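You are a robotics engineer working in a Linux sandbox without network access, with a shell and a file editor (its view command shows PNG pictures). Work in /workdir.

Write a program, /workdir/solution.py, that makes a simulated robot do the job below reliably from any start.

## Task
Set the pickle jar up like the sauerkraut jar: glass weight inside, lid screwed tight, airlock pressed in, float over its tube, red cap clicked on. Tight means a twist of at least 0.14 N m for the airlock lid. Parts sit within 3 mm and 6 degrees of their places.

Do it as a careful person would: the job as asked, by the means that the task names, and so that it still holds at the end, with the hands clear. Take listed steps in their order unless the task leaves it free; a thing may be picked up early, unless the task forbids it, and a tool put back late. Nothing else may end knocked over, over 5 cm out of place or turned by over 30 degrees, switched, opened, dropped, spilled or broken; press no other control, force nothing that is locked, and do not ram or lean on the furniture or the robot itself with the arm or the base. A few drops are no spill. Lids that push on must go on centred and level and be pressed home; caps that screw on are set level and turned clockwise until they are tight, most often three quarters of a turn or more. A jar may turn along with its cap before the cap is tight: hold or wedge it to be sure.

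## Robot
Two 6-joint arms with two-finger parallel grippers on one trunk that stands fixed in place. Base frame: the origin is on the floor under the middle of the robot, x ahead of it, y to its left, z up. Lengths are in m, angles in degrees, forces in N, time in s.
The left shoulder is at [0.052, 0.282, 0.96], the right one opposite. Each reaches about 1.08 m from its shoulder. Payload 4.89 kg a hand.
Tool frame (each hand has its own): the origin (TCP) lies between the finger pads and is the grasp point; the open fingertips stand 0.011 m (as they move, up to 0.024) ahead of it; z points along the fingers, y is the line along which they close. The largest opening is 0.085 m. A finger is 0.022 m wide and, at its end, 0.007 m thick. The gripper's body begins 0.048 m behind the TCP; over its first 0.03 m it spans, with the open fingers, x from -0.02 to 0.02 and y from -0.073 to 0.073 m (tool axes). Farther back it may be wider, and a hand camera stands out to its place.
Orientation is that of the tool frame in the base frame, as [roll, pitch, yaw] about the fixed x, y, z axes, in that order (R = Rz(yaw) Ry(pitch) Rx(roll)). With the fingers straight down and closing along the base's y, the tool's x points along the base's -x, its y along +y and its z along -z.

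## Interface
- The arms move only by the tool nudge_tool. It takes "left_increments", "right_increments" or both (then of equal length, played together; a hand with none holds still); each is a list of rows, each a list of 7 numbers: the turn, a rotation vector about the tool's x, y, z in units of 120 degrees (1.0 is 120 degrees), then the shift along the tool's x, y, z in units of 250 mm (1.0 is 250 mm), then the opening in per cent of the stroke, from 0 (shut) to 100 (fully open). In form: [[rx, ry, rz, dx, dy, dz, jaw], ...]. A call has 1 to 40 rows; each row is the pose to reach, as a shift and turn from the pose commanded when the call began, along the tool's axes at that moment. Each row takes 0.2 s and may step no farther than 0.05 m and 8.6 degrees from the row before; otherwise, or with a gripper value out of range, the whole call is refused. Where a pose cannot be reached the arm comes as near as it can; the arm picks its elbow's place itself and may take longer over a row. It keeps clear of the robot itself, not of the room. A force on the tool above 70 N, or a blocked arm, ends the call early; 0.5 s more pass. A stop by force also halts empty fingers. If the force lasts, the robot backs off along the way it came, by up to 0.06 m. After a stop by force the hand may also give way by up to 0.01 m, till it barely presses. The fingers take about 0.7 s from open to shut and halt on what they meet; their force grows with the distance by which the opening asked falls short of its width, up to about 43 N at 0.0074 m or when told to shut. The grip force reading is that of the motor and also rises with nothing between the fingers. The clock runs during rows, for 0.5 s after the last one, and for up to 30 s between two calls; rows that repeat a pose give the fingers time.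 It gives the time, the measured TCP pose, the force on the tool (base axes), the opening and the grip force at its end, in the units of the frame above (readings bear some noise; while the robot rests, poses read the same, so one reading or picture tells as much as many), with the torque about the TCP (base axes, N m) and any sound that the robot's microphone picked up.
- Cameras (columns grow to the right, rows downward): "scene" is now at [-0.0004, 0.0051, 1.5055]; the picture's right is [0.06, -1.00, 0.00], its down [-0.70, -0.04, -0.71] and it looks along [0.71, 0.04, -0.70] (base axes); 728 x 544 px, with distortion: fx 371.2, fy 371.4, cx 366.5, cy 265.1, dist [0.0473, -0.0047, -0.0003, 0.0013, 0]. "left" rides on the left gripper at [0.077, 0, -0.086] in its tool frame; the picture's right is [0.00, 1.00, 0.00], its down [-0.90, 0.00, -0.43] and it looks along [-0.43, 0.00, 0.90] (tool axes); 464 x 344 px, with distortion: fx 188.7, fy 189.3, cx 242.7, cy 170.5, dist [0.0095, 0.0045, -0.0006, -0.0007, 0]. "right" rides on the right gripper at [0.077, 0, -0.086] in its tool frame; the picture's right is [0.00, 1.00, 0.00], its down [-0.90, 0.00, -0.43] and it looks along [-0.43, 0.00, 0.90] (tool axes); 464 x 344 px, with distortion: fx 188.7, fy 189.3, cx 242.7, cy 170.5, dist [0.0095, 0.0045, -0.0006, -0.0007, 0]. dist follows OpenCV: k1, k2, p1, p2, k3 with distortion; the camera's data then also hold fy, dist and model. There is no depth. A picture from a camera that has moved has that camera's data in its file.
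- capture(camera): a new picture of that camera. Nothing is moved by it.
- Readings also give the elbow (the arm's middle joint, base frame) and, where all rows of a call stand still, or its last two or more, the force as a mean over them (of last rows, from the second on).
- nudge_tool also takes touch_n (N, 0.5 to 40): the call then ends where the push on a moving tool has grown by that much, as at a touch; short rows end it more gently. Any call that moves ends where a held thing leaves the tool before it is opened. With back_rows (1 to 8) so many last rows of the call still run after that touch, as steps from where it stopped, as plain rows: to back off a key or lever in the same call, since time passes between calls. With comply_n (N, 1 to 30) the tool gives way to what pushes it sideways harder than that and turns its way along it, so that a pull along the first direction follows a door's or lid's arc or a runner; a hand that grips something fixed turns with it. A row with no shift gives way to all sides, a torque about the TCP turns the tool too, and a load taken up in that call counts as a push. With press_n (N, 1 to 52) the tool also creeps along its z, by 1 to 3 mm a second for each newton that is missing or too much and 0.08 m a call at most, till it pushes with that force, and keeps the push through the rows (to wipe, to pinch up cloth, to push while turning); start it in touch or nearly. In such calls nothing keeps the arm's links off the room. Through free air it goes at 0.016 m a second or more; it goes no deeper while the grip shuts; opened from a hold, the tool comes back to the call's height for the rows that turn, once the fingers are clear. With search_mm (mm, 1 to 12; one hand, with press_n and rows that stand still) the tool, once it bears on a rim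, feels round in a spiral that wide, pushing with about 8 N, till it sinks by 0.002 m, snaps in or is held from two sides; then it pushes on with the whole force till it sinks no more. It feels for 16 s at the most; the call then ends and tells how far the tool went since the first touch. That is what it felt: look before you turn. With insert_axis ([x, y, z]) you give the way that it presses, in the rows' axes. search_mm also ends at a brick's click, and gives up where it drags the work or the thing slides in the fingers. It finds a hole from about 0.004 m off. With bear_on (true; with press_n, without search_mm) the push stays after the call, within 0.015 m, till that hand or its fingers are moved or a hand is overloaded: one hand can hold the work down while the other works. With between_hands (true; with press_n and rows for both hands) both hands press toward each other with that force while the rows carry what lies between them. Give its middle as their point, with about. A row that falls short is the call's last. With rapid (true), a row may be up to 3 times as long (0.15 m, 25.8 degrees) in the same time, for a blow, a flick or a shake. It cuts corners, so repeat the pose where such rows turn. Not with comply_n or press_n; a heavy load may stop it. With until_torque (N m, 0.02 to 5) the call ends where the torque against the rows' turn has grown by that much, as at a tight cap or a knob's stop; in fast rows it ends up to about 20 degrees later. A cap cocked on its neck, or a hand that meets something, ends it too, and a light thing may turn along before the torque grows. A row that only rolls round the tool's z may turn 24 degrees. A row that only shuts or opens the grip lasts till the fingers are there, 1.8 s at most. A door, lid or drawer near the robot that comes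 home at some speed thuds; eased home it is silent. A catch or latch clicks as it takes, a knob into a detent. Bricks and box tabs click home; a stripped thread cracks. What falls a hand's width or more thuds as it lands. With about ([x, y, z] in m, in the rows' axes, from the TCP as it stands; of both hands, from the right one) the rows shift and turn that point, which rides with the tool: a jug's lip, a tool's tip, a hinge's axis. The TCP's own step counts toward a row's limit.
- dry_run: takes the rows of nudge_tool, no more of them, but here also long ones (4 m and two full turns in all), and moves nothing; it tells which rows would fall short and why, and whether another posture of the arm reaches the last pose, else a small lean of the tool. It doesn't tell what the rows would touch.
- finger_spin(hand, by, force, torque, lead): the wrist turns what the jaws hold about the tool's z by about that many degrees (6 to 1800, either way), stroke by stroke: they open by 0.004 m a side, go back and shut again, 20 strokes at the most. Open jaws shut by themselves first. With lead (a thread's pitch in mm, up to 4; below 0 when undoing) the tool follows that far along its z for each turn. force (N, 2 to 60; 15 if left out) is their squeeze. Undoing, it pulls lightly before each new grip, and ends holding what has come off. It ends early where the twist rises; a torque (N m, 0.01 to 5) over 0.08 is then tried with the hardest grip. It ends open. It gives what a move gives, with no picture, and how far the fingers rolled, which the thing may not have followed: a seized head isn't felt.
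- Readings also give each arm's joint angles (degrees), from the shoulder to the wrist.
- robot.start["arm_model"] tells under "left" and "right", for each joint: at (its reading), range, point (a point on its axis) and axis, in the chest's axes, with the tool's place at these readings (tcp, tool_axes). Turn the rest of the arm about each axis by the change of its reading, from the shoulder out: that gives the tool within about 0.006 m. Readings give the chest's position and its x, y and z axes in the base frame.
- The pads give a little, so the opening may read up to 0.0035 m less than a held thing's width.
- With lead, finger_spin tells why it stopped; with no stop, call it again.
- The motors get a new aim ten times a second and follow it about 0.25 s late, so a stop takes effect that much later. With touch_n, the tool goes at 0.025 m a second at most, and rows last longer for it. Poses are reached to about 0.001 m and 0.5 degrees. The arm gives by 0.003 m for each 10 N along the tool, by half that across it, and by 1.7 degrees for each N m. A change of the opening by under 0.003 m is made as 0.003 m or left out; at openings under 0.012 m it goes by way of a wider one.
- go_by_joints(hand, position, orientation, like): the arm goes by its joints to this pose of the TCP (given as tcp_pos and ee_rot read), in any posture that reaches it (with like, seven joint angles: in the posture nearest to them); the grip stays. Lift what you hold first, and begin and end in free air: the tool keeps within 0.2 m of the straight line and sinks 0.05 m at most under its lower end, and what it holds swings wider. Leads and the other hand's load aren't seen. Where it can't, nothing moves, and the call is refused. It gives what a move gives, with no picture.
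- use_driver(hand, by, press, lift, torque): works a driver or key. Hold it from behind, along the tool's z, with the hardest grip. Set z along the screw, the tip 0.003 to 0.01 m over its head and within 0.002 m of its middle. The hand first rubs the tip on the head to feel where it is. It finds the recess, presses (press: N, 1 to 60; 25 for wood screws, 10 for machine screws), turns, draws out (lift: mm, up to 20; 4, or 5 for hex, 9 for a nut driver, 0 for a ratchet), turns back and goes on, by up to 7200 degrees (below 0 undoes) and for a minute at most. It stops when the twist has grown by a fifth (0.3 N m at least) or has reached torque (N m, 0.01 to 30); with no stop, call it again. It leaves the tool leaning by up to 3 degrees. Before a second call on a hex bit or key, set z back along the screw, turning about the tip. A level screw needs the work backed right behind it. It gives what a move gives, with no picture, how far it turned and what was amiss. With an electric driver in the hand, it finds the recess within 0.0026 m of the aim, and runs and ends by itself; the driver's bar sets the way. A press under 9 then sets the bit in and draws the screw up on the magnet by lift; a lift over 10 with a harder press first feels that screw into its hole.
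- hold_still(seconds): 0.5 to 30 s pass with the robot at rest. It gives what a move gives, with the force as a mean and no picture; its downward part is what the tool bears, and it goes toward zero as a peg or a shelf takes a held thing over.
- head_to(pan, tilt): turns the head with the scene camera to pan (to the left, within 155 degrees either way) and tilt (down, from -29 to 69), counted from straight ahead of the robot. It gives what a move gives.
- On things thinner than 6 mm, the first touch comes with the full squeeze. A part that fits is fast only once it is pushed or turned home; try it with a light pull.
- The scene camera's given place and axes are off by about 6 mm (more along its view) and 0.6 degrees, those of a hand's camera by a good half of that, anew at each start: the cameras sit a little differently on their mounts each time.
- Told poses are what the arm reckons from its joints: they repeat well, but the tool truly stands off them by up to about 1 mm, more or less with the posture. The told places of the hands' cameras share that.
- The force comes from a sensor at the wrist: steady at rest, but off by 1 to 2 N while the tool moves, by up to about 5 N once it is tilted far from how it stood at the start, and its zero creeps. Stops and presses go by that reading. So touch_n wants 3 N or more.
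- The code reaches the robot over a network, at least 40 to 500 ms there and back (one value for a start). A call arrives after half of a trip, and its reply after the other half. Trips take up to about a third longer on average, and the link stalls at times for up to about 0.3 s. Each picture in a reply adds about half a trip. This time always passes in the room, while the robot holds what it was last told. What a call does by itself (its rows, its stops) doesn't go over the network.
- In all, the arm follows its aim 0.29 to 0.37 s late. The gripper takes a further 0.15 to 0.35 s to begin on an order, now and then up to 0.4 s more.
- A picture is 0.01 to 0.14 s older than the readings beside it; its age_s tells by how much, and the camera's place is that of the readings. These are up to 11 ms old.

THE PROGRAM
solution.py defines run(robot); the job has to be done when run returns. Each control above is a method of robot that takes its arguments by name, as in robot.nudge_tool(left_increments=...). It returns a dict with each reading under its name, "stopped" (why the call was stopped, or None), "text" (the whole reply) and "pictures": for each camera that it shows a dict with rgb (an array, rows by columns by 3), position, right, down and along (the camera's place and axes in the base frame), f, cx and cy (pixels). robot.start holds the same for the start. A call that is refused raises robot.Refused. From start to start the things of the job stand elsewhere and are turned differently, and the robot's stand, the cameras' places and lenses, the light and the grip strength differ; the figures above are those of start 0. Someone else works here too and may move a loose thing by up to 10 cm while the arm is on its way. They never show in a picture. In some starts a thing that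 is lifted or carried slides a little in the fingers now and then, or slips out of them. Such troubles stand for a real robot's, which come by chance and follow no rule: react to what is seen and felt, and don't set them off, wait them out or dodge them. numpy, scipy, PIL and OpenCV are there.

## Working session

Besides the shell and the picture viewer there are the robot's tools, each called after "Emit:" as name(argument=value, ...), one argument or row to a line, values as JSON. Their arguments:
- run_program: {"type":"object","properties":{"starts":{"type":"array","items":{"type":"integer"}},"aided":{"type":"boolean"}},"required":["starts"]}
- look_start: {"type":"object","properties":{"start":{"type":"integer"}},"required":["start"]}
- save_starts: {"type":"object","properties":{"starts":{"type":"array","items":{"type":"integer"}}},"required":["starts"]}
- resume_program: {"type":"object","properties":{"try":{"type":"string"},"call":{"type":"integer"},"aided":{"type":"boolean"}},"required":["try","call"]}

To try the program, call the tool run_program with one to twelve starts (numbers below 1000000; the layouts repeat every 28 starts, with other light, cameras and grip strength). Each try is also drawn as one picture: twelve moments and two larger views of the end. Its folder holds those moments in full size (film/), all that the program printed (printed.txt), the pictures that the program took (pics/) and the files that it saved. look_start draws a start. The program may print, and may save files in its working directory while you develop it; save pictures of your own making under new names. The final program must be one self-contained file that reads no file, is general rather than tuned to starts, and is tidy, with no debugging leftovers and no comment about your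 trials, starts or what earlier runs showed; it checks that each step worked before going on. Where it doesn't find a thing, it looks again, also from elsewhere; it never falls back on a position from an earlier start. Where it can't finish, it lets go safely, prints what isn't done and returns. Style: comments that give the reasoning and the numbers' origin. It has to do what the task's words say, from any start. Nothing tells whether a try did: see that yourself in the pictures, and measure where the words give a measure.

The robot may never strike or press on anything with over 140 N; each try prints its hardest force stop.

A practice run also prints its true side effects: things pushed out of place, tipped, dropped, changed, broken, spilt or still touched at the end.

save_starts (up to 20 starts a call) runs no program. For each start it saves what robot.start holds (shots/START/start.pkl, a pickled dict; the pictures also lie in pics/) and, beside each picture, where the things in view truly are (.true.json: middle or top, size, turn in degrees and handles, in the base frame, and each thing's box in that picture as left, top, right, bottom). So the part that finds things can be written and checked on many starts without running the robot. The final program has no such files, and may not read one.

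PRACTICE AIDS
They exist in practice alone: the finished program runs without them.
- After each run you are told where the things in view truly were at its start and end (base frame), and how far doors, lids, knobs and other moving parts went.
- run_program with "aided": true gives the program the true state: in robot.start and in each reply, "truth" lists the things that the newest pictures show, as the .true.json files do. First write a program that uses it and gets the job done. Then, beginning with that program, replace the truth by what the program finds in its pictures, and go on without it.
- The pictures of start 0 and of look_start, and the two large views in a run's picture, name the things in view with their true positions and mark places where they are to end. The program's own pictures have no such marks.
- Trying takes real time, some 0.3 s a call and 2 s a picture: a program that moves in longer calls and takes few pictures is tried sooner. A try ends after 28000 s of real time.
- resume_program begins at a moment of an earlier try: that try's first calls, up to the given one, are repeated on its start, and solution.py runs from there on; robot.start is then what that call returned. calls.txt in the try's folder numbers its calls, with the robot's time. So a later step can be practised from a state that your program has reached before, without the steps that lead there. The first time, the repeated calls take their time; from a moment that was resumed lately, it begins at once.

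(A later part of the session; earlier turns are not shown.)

```bash
cd /workdir && wc -l src/*.py && cat src/10_geometry.py src/20_arm.py src/30_plan.py
```

```text
  188 src/10_geometry.py
  112 src/20_arm.py
  351 src/30_plan.py
  145 src/40_hand.py
   63 src/50_views.py
  210 src/55_fit.py
  228 src/60_find.py
  183 src/65_table.py
  345 src/70_job.py
 1825 total
"""Sets the pickle jar up like the sauerkraut jar: weight, lid, airlock, float, cap.

Every part is a solid of revolution of known size. The hand cameras find the parts by
colour and place them by fitting their outlines; a small planner picks hand, grip and way
from a model of the arms and of all that stands on the table. Lengths are in m, angles in
degrees, forces in N; places are in the robot's base frame unless a comment says otherwise.
"""
import heapq
import itertools
import math
import re

import cv2
import numpy as np
from scipy.spatial.transform import Rotation

UP = np.array([0.0, 0.0, 1.0])
TABLE = 0.74  # height of the table top


class Trouble(Exception):
    """A step did not work; it may be tried again after a new look."""


# ---------------------------------------------------------------- geometry

def norm(v):
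    return np.linalg.norm(v, axis=-1)


def unit(v):
    return v / np.maximum(norm(v), 1e-12)[..., None]


def dot(a, b):
    return np.sum(a * b, axis=-1)


def ramp(values, none, full):
    """0 up to none, 1 from full on, and evenly rising between."""
    return np.clip((values - none) / (full - none), 0, 1)


def spin(vector):
    """The rotation about a vector by its length in degrees."""
    return Rotation.from_rotvec(vector, degrees=True).as_matrix()


def angle_between(a, b):
    return math.degrees(math.acos(np.clip(dot(a, b), -1, 1)))


def attitude(yaw, tilt):
    """Tool axes whose fingers close level and lean from straight down towards the heading yaw.

    With a positive tilt the hand's camera hangs below the gripper, with a negative one above.
    """
    yaw, tilt = np.broadcast_arrays(np.radians(yaw), np.radians(tilt))
    y = np.stack([-np.sin(yaw), np.cos(yaw), 0 * yaw], -1)
    z = np.stack([np.sin(tilt) * np.cos(yaw), np.sin(tilt) * np.sin(yaw), -np.cos(tilt)], -1)
    return np.stack([np.cross(y, z), y, z], -1)


def frame(axis, x=(1.0, 0.0, 0.0)):
    """Axes whose z is the given axis and whose x lies as near to the given x as it can."""
    y = unit(np.cross(axis, x))
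    return np.stack([np.cross(y, axis), y, axis], -1)


# ---------------------------------------------------------------- the things

# Outer shapes as stacked cylinders (radius, from, to) along each thing's axis, measured in
# close pictures of the parts. The lid's wings count as a cylinder as wide as they reach.
SHAPES = {
    "jar": [(0.041, 0.0, 0.110), (0.034, 0.110, 0.126)],
    "weight": [(0.027, 0.0, 0.010), (0.009, 0.010, 0.028)],
    "lid": [(0.037, 0.0, 0.018), (0.029, 0.018, 0.033)],
    "airlock": [(0.0175, 0.017, 0.086), (0.005, 0.0, 0.017)],
    "float": [(0.0115, 0.0, 0.047)],
    "cap": [(0.0205, 0.0, 0.012)],
    "sauerkraut": [(0.041, 0.0, 0.146), (0.0205, 0.146, 0.217)],
    "closed jar": [(0.041, 0.0, 0.112), (0.037, 0.112, 0.130)],
    "moved jar": [(0.141, -0.25, 0.0)],  # where the jar may have been moved to, under its top
    "idle hand": [(0.11, -0.02, 0.40)],  # round the other gripper, its camera and its wrist
}
JAR_MOUTH = 0.030  # inner radius of the jar's neck
STEM = 0.009  # width of the airlock's stem
BLOCK = np.array([0.070, 0.070, 0.028])  # the drying block
# The leaflet's stand: half depth and half width of its base plate, and the top edge (x, z) of
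# the board that leans over the plate from its +x side.
STAND_DEPTH, STAND_WIDTH, STAND_TOP = 0.0965, 0.21, (-0.06, 0.265)

# Height of each part's lower end over the table once it is in its place, as on the
# sauerkraut jar; the weight lies on the pickles.
SEATS = {"weight": 0.094, "lid": 0.112, "airlock": 0.129, "float": 0.149, "cap": 0.205}


class Thing:
    """A thing with the middle of its lower end at origin; the z of its axes is its own up."""

    def __init__(self, kind, origin, axes=np.eye(3)):
        self.kind, self.origin, self.axes = kind, np.array(origin, float), np.array(axes, float)

    @property
    def axis(self):
        return self.axes[:, 2]

    @property
    def lying(self):
        return abs(self.axis[2]) < 0.5

    @property
    def inverted(self):
        return self.axis[2] < -0.5

    @property
    def heading(self):
        """Where its top points while it lies on its side."""
        return math.degrees(math.atan2(self.axis[1], self.axis[0]))

    @property
    def length(self):
        return max(top for _, _, top in SHAPES[self.kind]) if self.kind in SHAPES else 0.0

    @property
    def middle(self):
        return self.origin + self.axis * self.length / 2

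    @property
    def waist(self):
        """The middle of its widest piece."""
        _, low, high = SHAPES[self.kind][0]
        return self.origin + self.axis * (low + high) / 2

    def on_table(self, turn=np.eye(3)):
        """The thing turned about its waist, and then set as low as the table lets it."""
        thing = Thing(self.kind, self.waist + turn @ (self.origin - self.waist), turn @ self.axes)
        thing.origin[2] += TABLE - min(thing.origin[2] + z * thing.axis[2] - radius * norm(thing.axis[:2])
                                       for radius, *ends in SHAPES[self.kind] for z in ends)
        return thing

    def moved(self, spot, turn=0.0):
        """The thing turned about the vertical and with its middle over another spot (x, y)."""
        R = spin(turn * UP)
        return Thing(self.kind, [*spot[:2], self.middle[2]] + R @ (self.origin - self.middle), R @ self.axes)

    def carried(self, p, R):
        """The thing in the base frame, if it is given in the frame of a tool at p, R."""
        return Thing(self.kind, p + R @ self.origin, R @ self.axes)

    def seen_from(self, p, R):
        """The thing in the frame of a tool at p, R."""
        return Thing(self.kind, R.T @ (self.origin - p), R.T @ self.axes)

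    def distance(self, points):
        """How far points are outside the thing; never more than they truly are."""
        x, y, z = np.moveaxis((points - self.origin) @ self.axes, -1, 0)
        if self.kind == "block":
            return outside(abs(x) - BLOCK[0] / 2, abs(y) - BLOCK[1] / 2, z - BLOCK[2])
        if self.kind == "stand":
            top_x, top_z = STAND_TOP
            slopes = []
            for side in (-1, 1):
                run = STAND_DEPTH - side * top_x
                slopes.append(((side * x - STAND_DEPTH) * top_z + z * run) / math.hypot(top_z, run))
            return outside(np.maximum(np.maximum(*slopes), z - top_z), abs(y) - STAND_WIDTH)
        r = np.hypot(x, y)
        solid = np.min([outside(r - radius, np.maximum(low - z, z - high))
                        for radius, low, high in SHAPES[self.kind]], axis=0)
        if self.kind == "jar":  # open down to the pickles
            return np.maximum(solid, np.minimum(JAR_MOUTH - r, z - SEATS["weight"]))
        return solid

    def spheres(self):
        """Points on the thing's rims, as spheres (x, y, z, radius) without size."""
        t = np.radians(np.arange(0, 360, 30))
        rims = [np.stack([radius * np.cos(t), radius * np.sin(t), z + 0 * t], -1)
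                for radius, low, high in SHAPES[self.kind] for z in (low, high)]
        points = self.origin + np.concatenate(rims) @ self.axes.T
        return np.concatenate([points, np.zeros((len(points), 1))], -1)


def outside(*excesses):
    """Signed distance to a box-like body, from how far a point exceeds each pair of its faces."""
    return (np.sqrt(sum(np.maximum(e, 0) ** 2 for e in excesses))
            + np.minimum(np.max(excesses, axis=0), 0))


# ---------------------------------------------------------------- the arms' model

# From robot.start["arm_model"], for the right arm; the left one is its mirror image.
ARM_BASE = np.array([0.06, -0.42, 0.96])
UPPER_ARM, FOREARM, WRIST_LINK, TOOL_LENGTH = 0.425, 0.392, 0.100, 0.242
SHOULDER_OFFSET, FOREARM_OFFSET, WRIST_OFFSET = 0.138, 0.007, 0.134  # beside the arm's plane
# Joint ranges to plan in: a few degrees or more inside the true ones, and clear of the stretched
# wrist, where small moves of the tool take large moves of the joints.
JOINT_LOW = np.array([-40.0, -60.0, 5.0, -20.0, 20.0, -171.0])
JOINT_HIGH = np.array([80.0, 108.0, 150.0, 230.0, 160.0, 171.0])
MIRROR = {"right": np.ones(3), "left": np.array([1.0, -1.0, 1.0])}
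OTHER = {"right": "left", "left": "right"}
FULLY_OPEN = 0.085
PAD = 0.011  # half the width of a finger pad


def joints_for(side, p, R):
    """Joint angles (elbow up, as at the start) for tool poses; NaN where there are none."""
    m = MIRROR[side]
    x, z = R[..., 0] * m, R[..., 2] * m
    wrist = p * m - TOOL_LENGTH * z - ARM_BASE
    with np.errstate(invalid="ignore"):
        pan = np.arctan2(wrist[..., 1], wrist[..., 0]) - np.arcsin(WRIST_OFFSET / norm(wrist[..., :2]))
        ahead = np.stack([np.cos(pan), np.sin(pan), 0 * pan], -1)
        pitch = np.arctan2(-dot(z, ahead), -z[..., 2])
        link = np.cos(pitch)[..., None] * ahead - np.sin(pitch)[..., None] * UP
        reach = wrist - WRIST_LINK * link
        out, rise = dot(reach, ahead), reach[..., 2]
        elbow = np.arccos((out**2 + rise**2 - UPPER_ARM**2 - FOREARM**2) / (2 * UPPER_ARM * FOREARM))
        lift = np.arctan2(out, rise) - np.arctan2(FOREARM * np.sin(elbow), UPPER_ARM + FOREARM * np.cos(elbow))
        swing = np.arccos(dot(z, np.cross(UP, ahead)))
        roll = np.arctan2(dot(np.cross(x, link), z), -dot(link, x))
    return np.degrees(np.stack(np.broadcast_arrays(pan, lift, elbow, lift + elbow - pitch, swing, roll), -1))


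def in_range(q):
    return np.all((q >= JOINT_LOW) & (q <= JOINT_HIGH), axis=-1)


def reach_to(points):
    """The level distance from points to the base of the nearer arm; about 1.06 m is the most."""
    return np.min([norm((points - ARM_BASE * mirror)[..., :2]) for mirror in MIRROR.values()], axis=0)


def arm_pose(side, q):
    """Tool place, tool axes and the corners of the arm's links for joint angles."""
    pan, lift, elbow, bend, swing, roll = np.moveaxis(np.radians(q)[..., None], -2, 0)
    ahead = np.concatenate([np.cos(pan), np.sin(pan), 0 * pan], -1)
    beside = np.cross(UP, ahead)
    pitch = lift + elbow - bend
    link = np.cos(pitch) * ahead - np.sin(pitch) * UP
    z = np.cos(swing) * beside + np.sin(swing) * np.cross(beside, link)
    x = -np.cos(roll) * link - np.sin(roll) * np.cross(z, link)
    upper = UPPER_ARM * (np.sin(lift) * ahead + np.cos(lift) * UP)
    lower = upper + FOREARM * (np.sin(lift + elbow) * ahead + np.cos(lift + elbow) * UP)
    wrist = lower + WRIST_OFFSET * beside
    corners = [SHOULDER_OFFSET * beside, upper + SHOULDER_OFFSET * beside, upper + FOREARM_OFFSET * beside,
               lower + FOREARM_OFFSET * beside, wrist, wrist + WRIST_LINK * link]
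    m = MIRROR[side]
    corners = (np.stack(corners, -2) + ARM_BASE) * m
    x, z = x * m, z * m
    return corners[..., -1, :] + TOOL_LENGTH * z, np.stack([x, np.cross(z, x), z], -1), corners


def arm_spheres(side, q):
    """Spheres (x, y, z, radius) round the links; the joint housings reach past the corners."""
    corners = arm_pose(side, q)[2]
    spheres = []
    for link, radius, shares in ((0, 0.062, np.linspace(0.2, 1, 7)), (1, 0.066, (-0.1, 0.5, 1.0)),
                                 (2, 0.046, np.linspace(0.1, 0.9, 8)), (3, 0.046, (-0.12, 0.15, 0.5)),
                                 (4, 0.046, (-0.2, 0.15, 0.5))):
        a, b = corners[..., link, None, :], corners[..., link + 1, None, :]
        centres = a + np.array(shares)[:, None] * (b - a)
        spheres.append(np.concatenate([centres, np.full(centres.shape[:-1] + (1,), radius)], -1))
    return np.concatenate(spheres, -2)


def fingertip(gap):
    """How far the fingertips stand ahead of the TCP: they swing on links 57.5 mm long."""
    return math.sqrt(0.0575**2 - (gap / 2 - 0.0055) ** 2) - 0.033


def pad_spheres(gap):
    """Points on the two finger pads in the tool frame, as spheres without size."""
    return np.array([(x, side * (gap / 2 + y), fingertip(gap) - z, 0.0) for side in (-1, 1)
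                     for x in np.linspace(-PAD, PAD, 5) for y in (0.0, 0.008) for z in (0.0, 0.012, 0.028)])


def hand_spheres(gap):
    """Spheres round the rest of the hand in the tool frame: knuckles, body, plug and camera."""
    half, tip = gap / 2, fingertip(gap)
    knuckle = [(0.007, half + 0.012, tip - 0.040, 0.008), (0.007, half + 0.024, tip - 0.051, 0.009),
               (0.006, half / 2 + 0.041, tip - 0.072, 0.010), (0.006, 0.060, -0.080, 0.012),
               (0.013, half / 2 + 0.011, tip / 2 - 0.062, 0.007)]
    spheres = [(i * x, j * y, z, r) for x, y, z, r in knuckle for i in (-1, 1) for j in (-1, 1)]
    spheres += [(0, 0, z, 0.044) for z in (-0.100, -0.130, -0.160, -0.190, -0.225, -0.260)]
    return np.array(spheres + [(0.083, 0, -0.098, 0.022), (0.056, 0, -0.113, 0.014), (-0.044, 0, -0.102, 0.022)])


def placed(spheres, p, R):
    """Spheres of the tool frame in the base frame, for each tool pose."""
    centres = p[..., None, :] + spheres[:, :3] @ np.swapaxes(R, -1, -2)
    return np.concatenate([centres, np.broadcast_to(spheres[:, 3:], centres.shape[:-1] + (1,))], -1)


def room_for(spheres, things, floor=TABLE):
    """The least distance from each set of spheres to the things and to the table top."""
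    centres, radii = spheres[..., :3], spheres[..., 3]
    gaps = [centres[..., 2] - floor] + [thing.distance(centres) for thing in things]
    return np.min(np.min(gaps, axis=0) - radii, axis=-1)


# ---------------------------------------------------------------- planning

# For each part: its width where it is held, and the lowest level on it that a finger may reach
# while it stands upright. That is over the weight's disc, over the table for lid and cap, and
# high on the float so that most of it can go into the airlock before it is let go.
HOLDS = {"weight": (0.018, 0.013), "lid": (0.074, 0.003), "airlock": (0.035, 0.045),
         "float": (0.023, 0.034), "cap": (0.041, 0.0015)}
# Height over the table of the rim that each part has to pass on its way to its seat.
RIMS = {"weight": 0.126, "lid": 0.126, "airlock": 0.146, "float": 0.215, "cap": 0.214}
# Height at which each comes to rest in its seat, before it is screwed or pressed home.
RESTS = {"weight": 0.094, "lid": 0.117, "airlock": 0.130, "cap": 0.206}
FLOAT_DROP = 0.184  # the float is let go here: over the tube's end, the fingers 3 mm over the rim
HOVER = 0.020  # a part waits this far over its rim for a last look
LOOK_HEIGHT = 0.055  # the open hand waits this far over its grip for a last look
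STAND_OFF = 0.12  # before and after a handover, a hand is this far back and clear of the other
RELEASE = 0.008  # how much wider than a part the fingers open to let it go
HEADINGS = np.arange(-180.0, 180.0, 10.0)
TILTS = (0, 12, -12, 24, -24, 36, -36, -48)  # at +48 the camera would touch the table
DEAR = 2.6  # a transfer that costs more is cramped; an easy one costs about 1
< truncated lines 331-390 >
...idth) - PAD) * R[..., 2], R


def upright_grips(thing, tilt, headings=HEADINGS):
    """Tool poses that take a standing part as low as the fingers may."""
    width, lowest = HOLDS[thing.kind]
    return level_grips(thing.origin + lowest * UP, width, tilt, headings)


def lying_grips(thing, tilt, level, width):
    """Tool poses that take a part on its side at a level of its axis, rolled a little if need be."""
    R = frame(thing.axis, UP) @ attitude(np.array([0, 7, -7, 14, -14, 21, -21, 28, -28]) + (180 if tilt > 0 else 0), tilt)
    p = thing.origin + level * thing.axis - (fingertip(width) - PAD) * R[..., 2]
    outward = -unit(R[..., 2] - dot(R[..., 2], thing.axis)[:, None] * thing.axis)
    low = placed(pad_spheres(width + 0.006), p, R)[..., 2].min(-1)
    shift = np.maximum(TABLE + 0.0025 - low, 0) / outward[:, 2]
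    keep = shift < 0.007  # farther out, the pads would miss the part's widest line
    return (p + shift[:, None] * outward)[keep], R[keep]


def grip_families(thing, to_seat):
    """Width and tool poses of each way to hold a part, be it to seat it or only to move it."""
    width, lowest = HOLDS[thing.kind]
    # A part is only moved from where it is hard to get at, which takes a finer search.
    tilts, headings = (TILTS, HEADINGS) if to_seat else (range(-60, 43, 6), np.arange(-180.0, 180.0, 4.0))

    def over_waist(tilt):
        return np.append(thing.waist[:2], max(thing.waist[2] - corner_drop(tilt), TABLE + 0.002))

    if thing.inverted:  # all but the lid at such tilts that the hand can turn them onto their side
        return [(width, *level_grips(over_waist(tilt), width, tilt, headings))
                for tilt in (TILTS if thing.kind == "lid" else (-60, -54, -48, 30, 36, 42)) if not to_seat]
    if not thing.lying:
        poses = [upright_grips(thing, tilt, headings) for tilt in tilts]
        if not to_seat and reach_to(thing.origin) > 1.04:  # at full stretch, the pads' leading edges have to do
            poses += [(p - (0.010 + width / 8) * unit(R[..., 2] * [1, 1, 0]), R) for p, R in (poses[0], poses[1], poses[-1])]
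        return [(width, p, R) for p, R in poses]
    leans = [sign * tilt for tilt in range(42, 139, 8) for sign in (1, -1)]
    if to_seat and thing.kind == "airlock":
        holds = [(sign * tilt, level, width) for tilt in (40, 50, 60, 75, 90) for sign in (1, -1)
                 for level in (0.040, 0.050, 0.060, 0.070, 0.078)]
    elif to_seat:  # the camera is then on the side of the top: it sees which end that is, and later the jar
        holds = [(tilt, lowest + corner_drop(tilt), width) for tilt in (-40, -50, -60, -75, -90)]
    elif thing.kind == "airlock":  # hard by the drying block, only an end or the stem can be got at
        holds = [(tilt, level, width) for tilt in leans for level in (0.022, 0.035, 0.050, 0.065, 0.080)]
        holds += [(tilt, 0.013 - corner_drop(tilt), STEM) for tilt in leans]
    else:
        holds = [(tilt, share * thing.length, width) for tilt in leans for share in (0.15, 0.5, 0.85)]
    families = [(across, *lying_grips(thing, tilt, level, across)) for tilt, level, across in holds]
    if thing.kind == "float" and not to_seat:  # it is short enough to be taken by its ends
        across = thing.heading + np.array([90, -90])
        families += [(thing.length, *level_grips(over_waist(tilt), thing.length, tilt, across)) for tilt in tilts]
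    return families


def grips(thing, side, things, to_seat):
    """The cheapest grip of each family for one hand."""
    for width, p, R in grip_families(thing, to_seat):
        options = []
        # Narrower jaws fit between things but leave less room for error about the part.
        for play, dearer in ((0.016, 0.0), (0.010, 0.3), (0.006, 1.0)):
            opening = min(width + play, FULLY_OPEN)
            costs = pose_costs(side, p, R, opening, things, (0, 0.015, 0.035, LOOK_HEIGHT), [thing])
            costs += dearer + 4 * abs(R[:, 2, 1]) + 0.6 * (R[:, 2, 2] + 1)
            if np.isfinite(costs).any():
                best = np.argmin(costs)
                options.append(Grip(side, p[best], R[best], width, opening, thing, costs[best]))
        if options:
            grip = min(options, key=lambda option: option.cost)
            if thing.kind == "airlock":  # held near its middle, it pivots least in the fingers
                grip.cost += min(1.0, ((grip.held.origin @ grip.held.axis + 0.045) / 0.03) ** 2)
            yield grip


def seat_pose(held, origin, heading):
    """Tool poses at which the held part stands upright with its lower end at origin."""
    R = attitude(heading, tilt_for(held))
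    return origin - R @ held.origin, R


def split_stack(jar, things):
    """The things that are not on the jar's axis, and those that are."""
    stack = [thing for thing in things if norm((thing.origin - jar.origin)[:2]) < 0.01]
    return [thing for thing in things if thing not in stack], stack


def seat_costs(held, side, jar, things):
    """What it costs to bring the held part down onto the jar, for each of HEADINGS."""
    kind, tilt = held.kind, tilt_for(held)
    if abs(tilt) > 95:
        return np.full(len(HEADINGS), np.inf)
    lowest = FLOAT_DROP if kind == "float" else SEATS[kind]
    travel = RIMS[kind] + HOVER - lowest
    p, R = seat_pose(held, jar.origin + lowest * UP, HEADINGS)
    others, stack = split_stack(jar, things)
    costs = pose_costs(side, p, R, HOLDS[kind][0] + RELEASE, others, (0, travel / 2, travel + 0.01), stack)
    return costs + (tilt / 70) ** 2


def best_transfer(thing, jar, around):
    """The cheapest grip from which the same hand can seat the part, or None.

    around holds, for each side, the other things that are in that hand's way.
    """
    options = [grip for side in MIRROR for grip in grips(thing, side, around[side], True)]
    for grip in options:
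        grip.cost += seat_costs(grip.held, grip.side, jar, around[grip.side]).min()
    return min((grip for grip in options if np.isfinite(grip.cost)), key=lambda grip: grip.cost, default=None)


def best_move(grip, spots, jar, around):
    """The tool pose at which to lay a part down so that it can be taken well; the spots are free, the best first.

    A part that is upside down is laid on its side, by a quarter turn about the line between the pads.
    """
    part, best, least = grip.thing, None, np.inf
    if part.inverted:
        part = part.on_table(spin(-90 * np.sign(grip.R[2, 0]) * grip.R[:, 1]))
    for spot in spots:
        for turn in (0, 45, -45, 90, -90, 135, -135, 180) if part.lying else (0,):
            there = part.moved(spot, turn)
            R = there.axes @ grip.held.axes.T
            p = there.origin - R @ grip.held.origin
            cost = pose_costs(grip.side, p[None], R[None], grip.opening, around[grip.side], (0, LOOK_HEIGHT))[0]
            onward = best_transfer(there, jar, around) if cost < least else None
            if onward and cost + onward.cost < least:
                best, least = (p, R), cost + onward.cost
        if least < 2.6:  # about as good as a part that lies well from the start
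            break
    return best


def best_handover(grip, spots, around):
    """How an upturned lid, which would topple back from its side, passes to the other hand; or None.

    The hands face each other over a spot, each from its own side and with crossed fingers. Gives
    the other hand's grip as it sets the lid down there, and the two hands' poses as they meet.
    """
    side = OTHER[grip.side]
    headings = MIRROR[grip.side][1] * np.arange(30.0, 151.0, 10.0)
    R = np.concatenate([attitude(headings, tilt) @ spin(roll * UP) for tilt in (50, 70, 90, 110) for roll in range(0, 360, 45)])
    for spot in spots:
        for taking in sorted(grips(Thing("lid", [*spot[:2], TABLE]), side, around[side], True), key=lambda option: option.cost):
            lid, options = R @ frame(grip.held.axis), []
            for height, cross in itertools.product((0.14, 0.22, 0.30), (90, -90)):
                origin, facing = taking.thing.origin + height * UP, lid @ spin(cross * UP) @ frame(taking.held.axis).T
                costs = 4 * height
                for each, axes, way in ((grip, R, -lid[..., 2]), (taking, facing, lid[..., 2])):
                    for back in (0.0, STAND_OFF):
                        p = origin - axes @ each.held.origin + back * way
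                        costs = costs + pose_costs(each.side, p, axes, FULLY_OPEN, around[each.side][:-1], (0,))
                best = np.argmin(costs)
                options.append((costs[best], origin - R[best] @ grip.held.origin, R[best], facing[best]))
            cost, *poses = min(options, key=lambda option: option[0])
            if cost < 3 * DEAR:
                return taking, *poses
    return None


def best_grip(thing, jar, spots, around):
    """The grip that takes a part to the jar or, where that is much more cramped, to one of the spots first."""
    direct = best_transfer(thing, jar, around)
    if direct and direct.cost < DEAR:
        return direct
    options = [grip for side in MIRROR for grip in grips(thing, side, around[side], False)]
    for grip in sorted(options, key=lambda option: option.cost)[:4]:
        if direct and direct.cost < grip.cost + 1.2:
            break
        if thing.kind == "lid" and thing.inverted:
            grip.handover = best_handover(grip, spots, around)
        else:
            grip.stopover = best_move(grip, spots, jar, around)
        if grip.stopover or grip.handover:
            return grip
    if not direct:
        raise Trouble(f"there is no way to get at the {thing.kind}")
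    return direct


def best_stroke(lid, around):
    """Hand, tilt and first and last heading of the longest easy clockwise turn of the lid on the jar."""
    best, most = None, -np.inf
    for side in MIRROR:
        others, stack = split_stack(lid, around[side])
        for tilt in (0, 12, -12, 24, -24):
            p, R = upright_grips(lid, tilt, HEADINGS[::-1])
            easy = pose_costs(side, p, R, FULLY_OPEN, others, (-0.006, 0.02, 0.04), stack) < 2.5
            roll = joints_for(side, p, R)[:, 5]
            for first in np.flatnonzero(easy):
                run = (first + np.arange(len(easy))) % len(easy)
                jumps = np.abs(np.diff(roll[run], prepend=roll[first])) > 45  # the wrist's stop
                sweep = 10 * (np.argmax(np.append(~easy[run] | jumps, True)) - 1)
                if sweep >= 30 and min(sweep, 240) - 4 * abs(tilt) > most:
                    heading = HEADINGS[::-1][first]
                    best, most = (side, tilt, heading, heading - sweep), min(sweep, 240) - 4 * abs(tilt)
    if best is None:
        raise Trouble("neither hand has room to turn the lid")
    return best


def leg(side, start, end, step):
    """Tool poses from start to end: a straight line, turning as the joints would, eased at both ends."""
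    (p0, R0), (p1, R1) = start, end
    q0, q1 = joints_for(side, p0, R0), joints_for(side, p1, R1)
    axes = arm_pose(side, q0 + np.linspace(0, 1, 9)[:, None] * (q1 - q0))[1]
    turn = np.degrees((Rotation.from_matrix(axes[1:]) * Rotation.from_matrix(axes[:-1]).inv()).magnitude())
    # Easing makes the middle 1.5 times as fast as the mean; a row may turn 8.6 degrees.
    count = max(2, math.ceil(1.5 * max(norm(p1 - p0) / step, 8 * turn.max() / 7.5)))
    t = np.arange(1, count + 1)[:, None] / count
    t = t * t * (3 - 2 * t)
    return p0 + t * (p1 - p0), arm_pose(side, q0 + t * (q1 - q0))[1]


def route(side, start, goal, gap, things, held=None):
    """The corners of the cheapest clear way from start to goal, through raised and drawn-in poses."""
    tool = np.concatenate([pad_spheres(gap), hand_spheres(gap)] + ([held.spheres()] if held else []))
    # Someone may move the jar while the hand is on its way, so the hand had better pass over it.
    zones = [Thing("moved jar", max((part.origin + part.length * UP for part in split_stack(jar, things)[1]), key=lambda top: top[2]))
             for jar in things if jar.kind == "jar"]

    def room(p, R, obstacles):
        q = joints_for(side, p, R)
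        clear = np.minimum(room_for(placed(tool, p, R), obstacles), room_for(arm_spheres(side, q), obstacles))
        return q, np.where(np.isnan(clear), -1.0, clear)

    nodes = [start, goal]
    for p, R in (start, goal):
        inward = unit((ARM_BASE * MIRROR[side] - p) * [1, 1, 0])
        nodes += [(p + rise * UP + pull * inward, R) for rise in (0, 0.04, 0.09, 0.15, 0.22, 0.30)
                  for pull in (0, 0.07, 0.16, 0.28) if rise or pull]
    q, clear = room(np.array([p for p, _ in nodes]), np.array([R for _, R in nodes]), things)
    usable = [0, 1] + [i for i in range(2, len(nodes)) if in_range(q[i]) and clear[i] > 0.01]
    if np.isnan(q[:2]).any():
        raise Trouble("the hand can't reach there")
    slack = np.array([3, 3, 1, 3, 8, 3])
    low, high = np.minimum(JOINT_LOW - slack, q[0] - 1), np.maximum(JOINT_HIGH + slack, q[0] + 1)

    def toll(a, b):
        """What a leg costs beyond its length: it needs 8 mm of room, except near a cramped end, and should have 25."""
        if a == 0 and clear[0] < 0.001:  # out of a seat or a tight spot, the only way is straight up
            return 0.0 if nodes[b][1] is start[1] and norm((nodes[b][0] - start[0])[:2]) == 0 else np.inf
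        p, R = leg(side, nodes[a], nodes[b], 0.012)
        along, free = room(p, R, things)
        need = np.minimum(0.008, np.min([clear[i] - 0.002 + 0.05 * norm(p - nodes[i][0]) for i in (0, 1)], axis=0))
        steps = abs(np.diff(along, axis=0, prepend=q[[a]])).max(-1)
        if not (np.all((along > low) & (along < high)) and steps.max() < 25 and np.all(free >= need)):
            return np.inf
        sideways = norm(np.diff(p, axis=0, prepend=[nodes[a][0]])[:, :2]) + 0.001 * steps
        return sideways @ (12 * ramp(free, 0.025, 0.008) + 3 * (room(p, R, zones)[1] < 0.005))

    # Dijkstra's search, which works out a leg's toll only when it is about to use it. Each corner
    # costs a little, and a part is carried low and by a short way, in case it should slip.
    queue, before = [(0.0, 0, 0, True)], {}
    while queue and queue[0][0] < np.inf:
        cost, node, parent, paid = heapq.heappop(queue)
        if node in before:
            continue
        if not paid:
            heapq.heappush(queue, (cost + toll(parent, node), node, parent, True))
            continue
        before[node] = parent
        if node == 1:
            way = [1]
            while before[way[0]]:
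                way.insert(0, before[way[0]])
            return [nodes[i] for i in way]
        for other in usable:
            if other not in before:
                length = norm(nodes[other][0] - nodes[node][0]) + 0.0003 * abs(q[other] - q[node]).max()
                heapq.heappush(queue, (cost + length + 0.02, other, node, False))
    raise Trouble("there is no clear way for the hand")
```

```bash
cd /workdir && cat src/40_hand.py src/50_views.py
```

```text
# ---------------------------------------------------------------- the hands

class Hand:
    """One arm: its latest readings, the part it holds (in the tool frame) and its basic moves."""

    def __init__(self, robot, side):
        self.robot, self.side = robot, side
        self.held, self.width, self.source = None, 0.0, None  # source: the tool pose where it was taken
        self.snapped = False
        self.read(robot.start)
        self.opening = min(self.gap, FULLY_OPEN)
        self.unloaded = self.force, self.torque
        self.told_mount, self.mount = (camera_of(robot.start["pictures"][side]).seen_from(self.p, self.R) for _ in range(2))
        self.calibration = mount_guess(self)

    def read(self, reply):
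        self.p = np.array(reply[self.side + "_tcp_pos"])
        self.R = Rotation.from_euler("xyz", reply[self.side + "_ee_rot"], degrees=True).as_matrix()
        self.force = np.array(reply[self.side + "_wrist_force"])
        self.torque = np.array(reply[self.side + "_wrist_torque"])
        self.gap = reply[self.side + "_finger_gap"]

    @property
    def part(self):
        """The held part in the base frame."""
        return self.held.carried(self.p, self.R)

    @property
    def bulk(self):
        """The hand as a thing in the other one's way."""
        return Thing("idle hand", self.p, self.R * [1, -1, -1])

    @property
    def holds(self):
        return self.held is not None and self.gap > self.width - 0.005

    @property
    def push(self):
        """The force with which the tool bears down, since tare."""
        return self.force[2] - self.unloaded[0][2]

    @property
    def twist(self):
        """The torque against a clockwise turn of the held part about the vertical, since tare."""
        force, torque = self.force - self.unloaded[0], self.torque - self.unloaded[1]
        return (torque + np.cross(self.p - self.part.origin, force))[2]

    def tare(self):
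        """Takes the wrist's zero, which changes with the tool's tilt and with time."""
        self.wait()
        self.unloaded = self.force, self.torque

    def follow(self, places, axes, **options):
        """Plays tool poses as rows. Tells whether a stop asked for in options ended them."""
        places, axes = np.array(places), np.array(axes)
        while len(places):
            turns = Rotation.from_matrix(self.R.T @ axes[:40]).as_rotvec(degrees=True)
            # A rotation vector wraps round at 180 degrees, so such a turn takes two calls.
            count = np.argmax(np.append(norm(turns) > 170, True))
            rows = np.column_stack([turns[:count] / 120, (places[:count] - self.p) @ self.R / 0.25,
                                    np.full(count, 100 * self.opening / FULLY_OPEN)])
            reply = self.robot.nudge_tool(**{self.side + "_increments": rows.tolist()}, **options)
            self.read(reply)
            self.snapped |= bool(re.search(r"heard:.*(snap|click)", reply["text"]))
            stop = reply["stopped"] or ""
            if "left the tool" in stop:  # said, too, of a part that the fingertips only pressed on
                self.read(self.robot.hold_still(seconds=1))
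                stop, count = "", np.argmin(norm(places[:count] - self.p))
            if self.held and not self.holds:
                raise Trouble(f"the {self.held.kind} left the fingers")
            if "asked" in stop:
                return True
            if stop or "out of reach" in reply["text"]:
                raise Trouble(stop or f"the {self.side} arm fell short")
            places, axes = places[count:], axes[count:]
        return False

    def line(self, p, R=None, step=0.015, **options):
        """Goes straight to a pose close by, in rows of at most step."""
        turn = np.zeros(3) if R is None else Rotation.from_matrix(R @ self.R.T).as_rotvec(degrees=True)
        count = max(1, math.ceil(max(norm(p - self.p) / step, norm(turn) / 5)))
        t = np.arange(1, count + 1)[:, None] / count
        return self.follow(self.p + t * (p - self.p), spin(t * turn) @ self.R, **options)

    def settle(self, p, R):
        """Goes to a pose close by and takes out most of what the arm misses it by."""
        for _ in range(3):
            self.line(p, R)
            if norm(p - self.p) < 0.0004 and abs(R - self.R).max() < 0.005:
                break

    def wait(self, rows=3):
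        """Stands still, which also gives the force as a mean."""
        self.follow([self.p] * rows, [self.R] * rows)

    def look(self):
        self.wait()
        return View(self, self.robot.capture(camera=self.side)["pictures"][self.side])

    def jaws(self, opening):
        self.opening = opening
        self.wait()

    def travel(self, p, R, things):
        """Goes a long way round things, more slowly with a part in the fingers."""
        if not self.held and abs(self.gap - self.opening) > 0.003:
            self.wait()  # for the fingers
        if norm(p - self.p) < 0.008 and abs(R - self.R).max() < 0.1:
            return self.settle(p, R)
        for corner in route(self.side, (self.p, self.R), (p, R), self.gap, things, self.held):
            self.follow(*leg(self.side, (self.p, self.R), corner, 0.025 if self.held else 0.045))

    def lower(self, p, R):
        """Goes down to a pose until it touches something; 4 N is clear of the reading's error."""
        return self.line(p, R, step=0.003, touch_n=4)

    def press(self, most):
        """Bears down harder and harder until a snap is heard, the force is reached or the tool sinks on.

        The arm's give turns each 4 mm asked for into about 7 N, and a part that slides in the
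        fingers can't run away under such steps.
        """
        self.snapped, start = False, self.p[2]
        for _ in range(14):
            if self.snapped or self.push > most or start - self.p[2] > 0.005:
                break
            self.follow([self.p - 0.004 * UP] * 3, [self.R] * 3)
        reached = self.push
        self.relieve()
        return reached

    def relieve(self):
        """Takes the push off, so that the tool won't jump when the fingers open."""
        for _ in range(8):
            if self.push < 2.5:
                break
            self.follow([self.p + 0.00045 * self.push * UP] * 3, [self.R] * 3)

    def let_go(self, rise=LOOK_HEIGHT, way=UP):
        """Opens a little wider than the part and draws straight back."""
        self.held = None
        self.jaws(min(self.width + RELEASE, FULLY_OPEN))
        self.line(self.p + rise * way)


# ---------------------------------------------------------------- pictures

def camera_of(picture):
    """A picture's camera as it is told; its axes are the picture's right, down and along."""
    return Thing("camera", picture["position"], np.transpose([picture[k] for k in ("right", "down", "along")]))


def finger_hulls(gap):
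    """Corners of convex bodies that cover the gripper as its camera sees it, in the tool frame."""
    half, tip = gap / 2, fingertip(gap)
    pad = [(PAD, half, tip), (PAD, half + 0.007, tip), (PAD, half, tip - 0.038), (0.008, half + 0.0135, tip - 0.008),
           (0.008, half + 0.018, tip - 0.038)]
    inner = [(0.014, half, tip - 0.042), (0.014, half + 0.014, tip - 0.034), (0.020, 0.006, -0.075),
             (0.020, 0.045, -0.075)]
    outer = [(0.014, half + 0.008, tip - 0.040), (0.014, half + 0.030, tip - 0.042), (0.014, 0.072, -0.075),
             (0.014, 0.030, -0.075)]
    body = [(0.020, 0.0, -0.053), (0.020, 0.020, -0.053), (0.036, 0.0, -0.075), (0.028, 0.040, -0.075)]
    return [np.array([(i * x, side * y, z) for x, y, z in hull for i in (-1, 1)])
            for hull in (pad, inner, outer, body) for side in (-1, 1)]


class View:
    """A new picture of a hand's camera, with the tool's pose and opening at that time."""

    def __init__(self, hand, picture):
        self.hand, self.gap, self.lens = hand, hand.gap, picture
        told = camera_of(picture)
        self.R = told.axes @ hand.told_mount.axes.T
        self.p = told.origin - self.R @ hand.told_mount.origin
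        self.rgb = cv2.GaussianBlur(picture["rgb"].astype(np.float32), (0, 0), 0.6)

    @property
    def camera(self):
        return self.hand.mount.carried(self.p, self.R)

    def pixels(self, points):
        """Column and row of points; those behind the camera or far to its side land off the picture."""
        camera, lens = self.camera, self.lens
        x, y, z = np.moveaxis((points - camera.origin) @ camera.axes, -1, 0)
        z = np.maximum(z, np.hypot(x, y) / 3 + 1e-9)
        x, y = x / z, y / z
        k1, k2, p1, p2, k3 = lens["dist"]
        r2 = np.minimum(x * x + y * y, 2.6)  # the picture's corners; the polynomial is no good beyond
        gain = 1 + r2 * (k1 + r2 * (k2 + r2 * k3))
        return np.stack([lens["cx"] + lens["f"] * (x * gain + 2 * p1 * x * y + p2 * (r2 + 2 * x * x)),
                         lens["cy"] + lens["fy"] * (y * gain + 2 * p2 * x * y + p1 * (r2 + 2 * y * y))], -1)

    def past(self, hulls=(), fingers=True):
        """1 for the pixels that are over 2 px clear of the picture's edge, the gripper and convex bodies."""
        free = np.zeros(self.rgb.shape[:2], np.float32)
        free[2:-2, 2:-2] = 1
        for hull in [*hulls, *(self.p + hull @ self.R.T for hull in finger_hulls(self.gap) if fingers)]:
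            corners = cv2.convexHull(np.round(self.pixels(hull)).astype(np.int32))
            cv2.fillConvexPoly(free, corners, 0)
            cv2.polylines(free, [corners], True, 0, 3)
        return free


def sample(image, pixels):
    """An image's values at a table of pixel places; 0 off the picture."""
    return cv2.remap(image, pixels.astype(np.float32), None, cv2.INTER_LINEAR)
```

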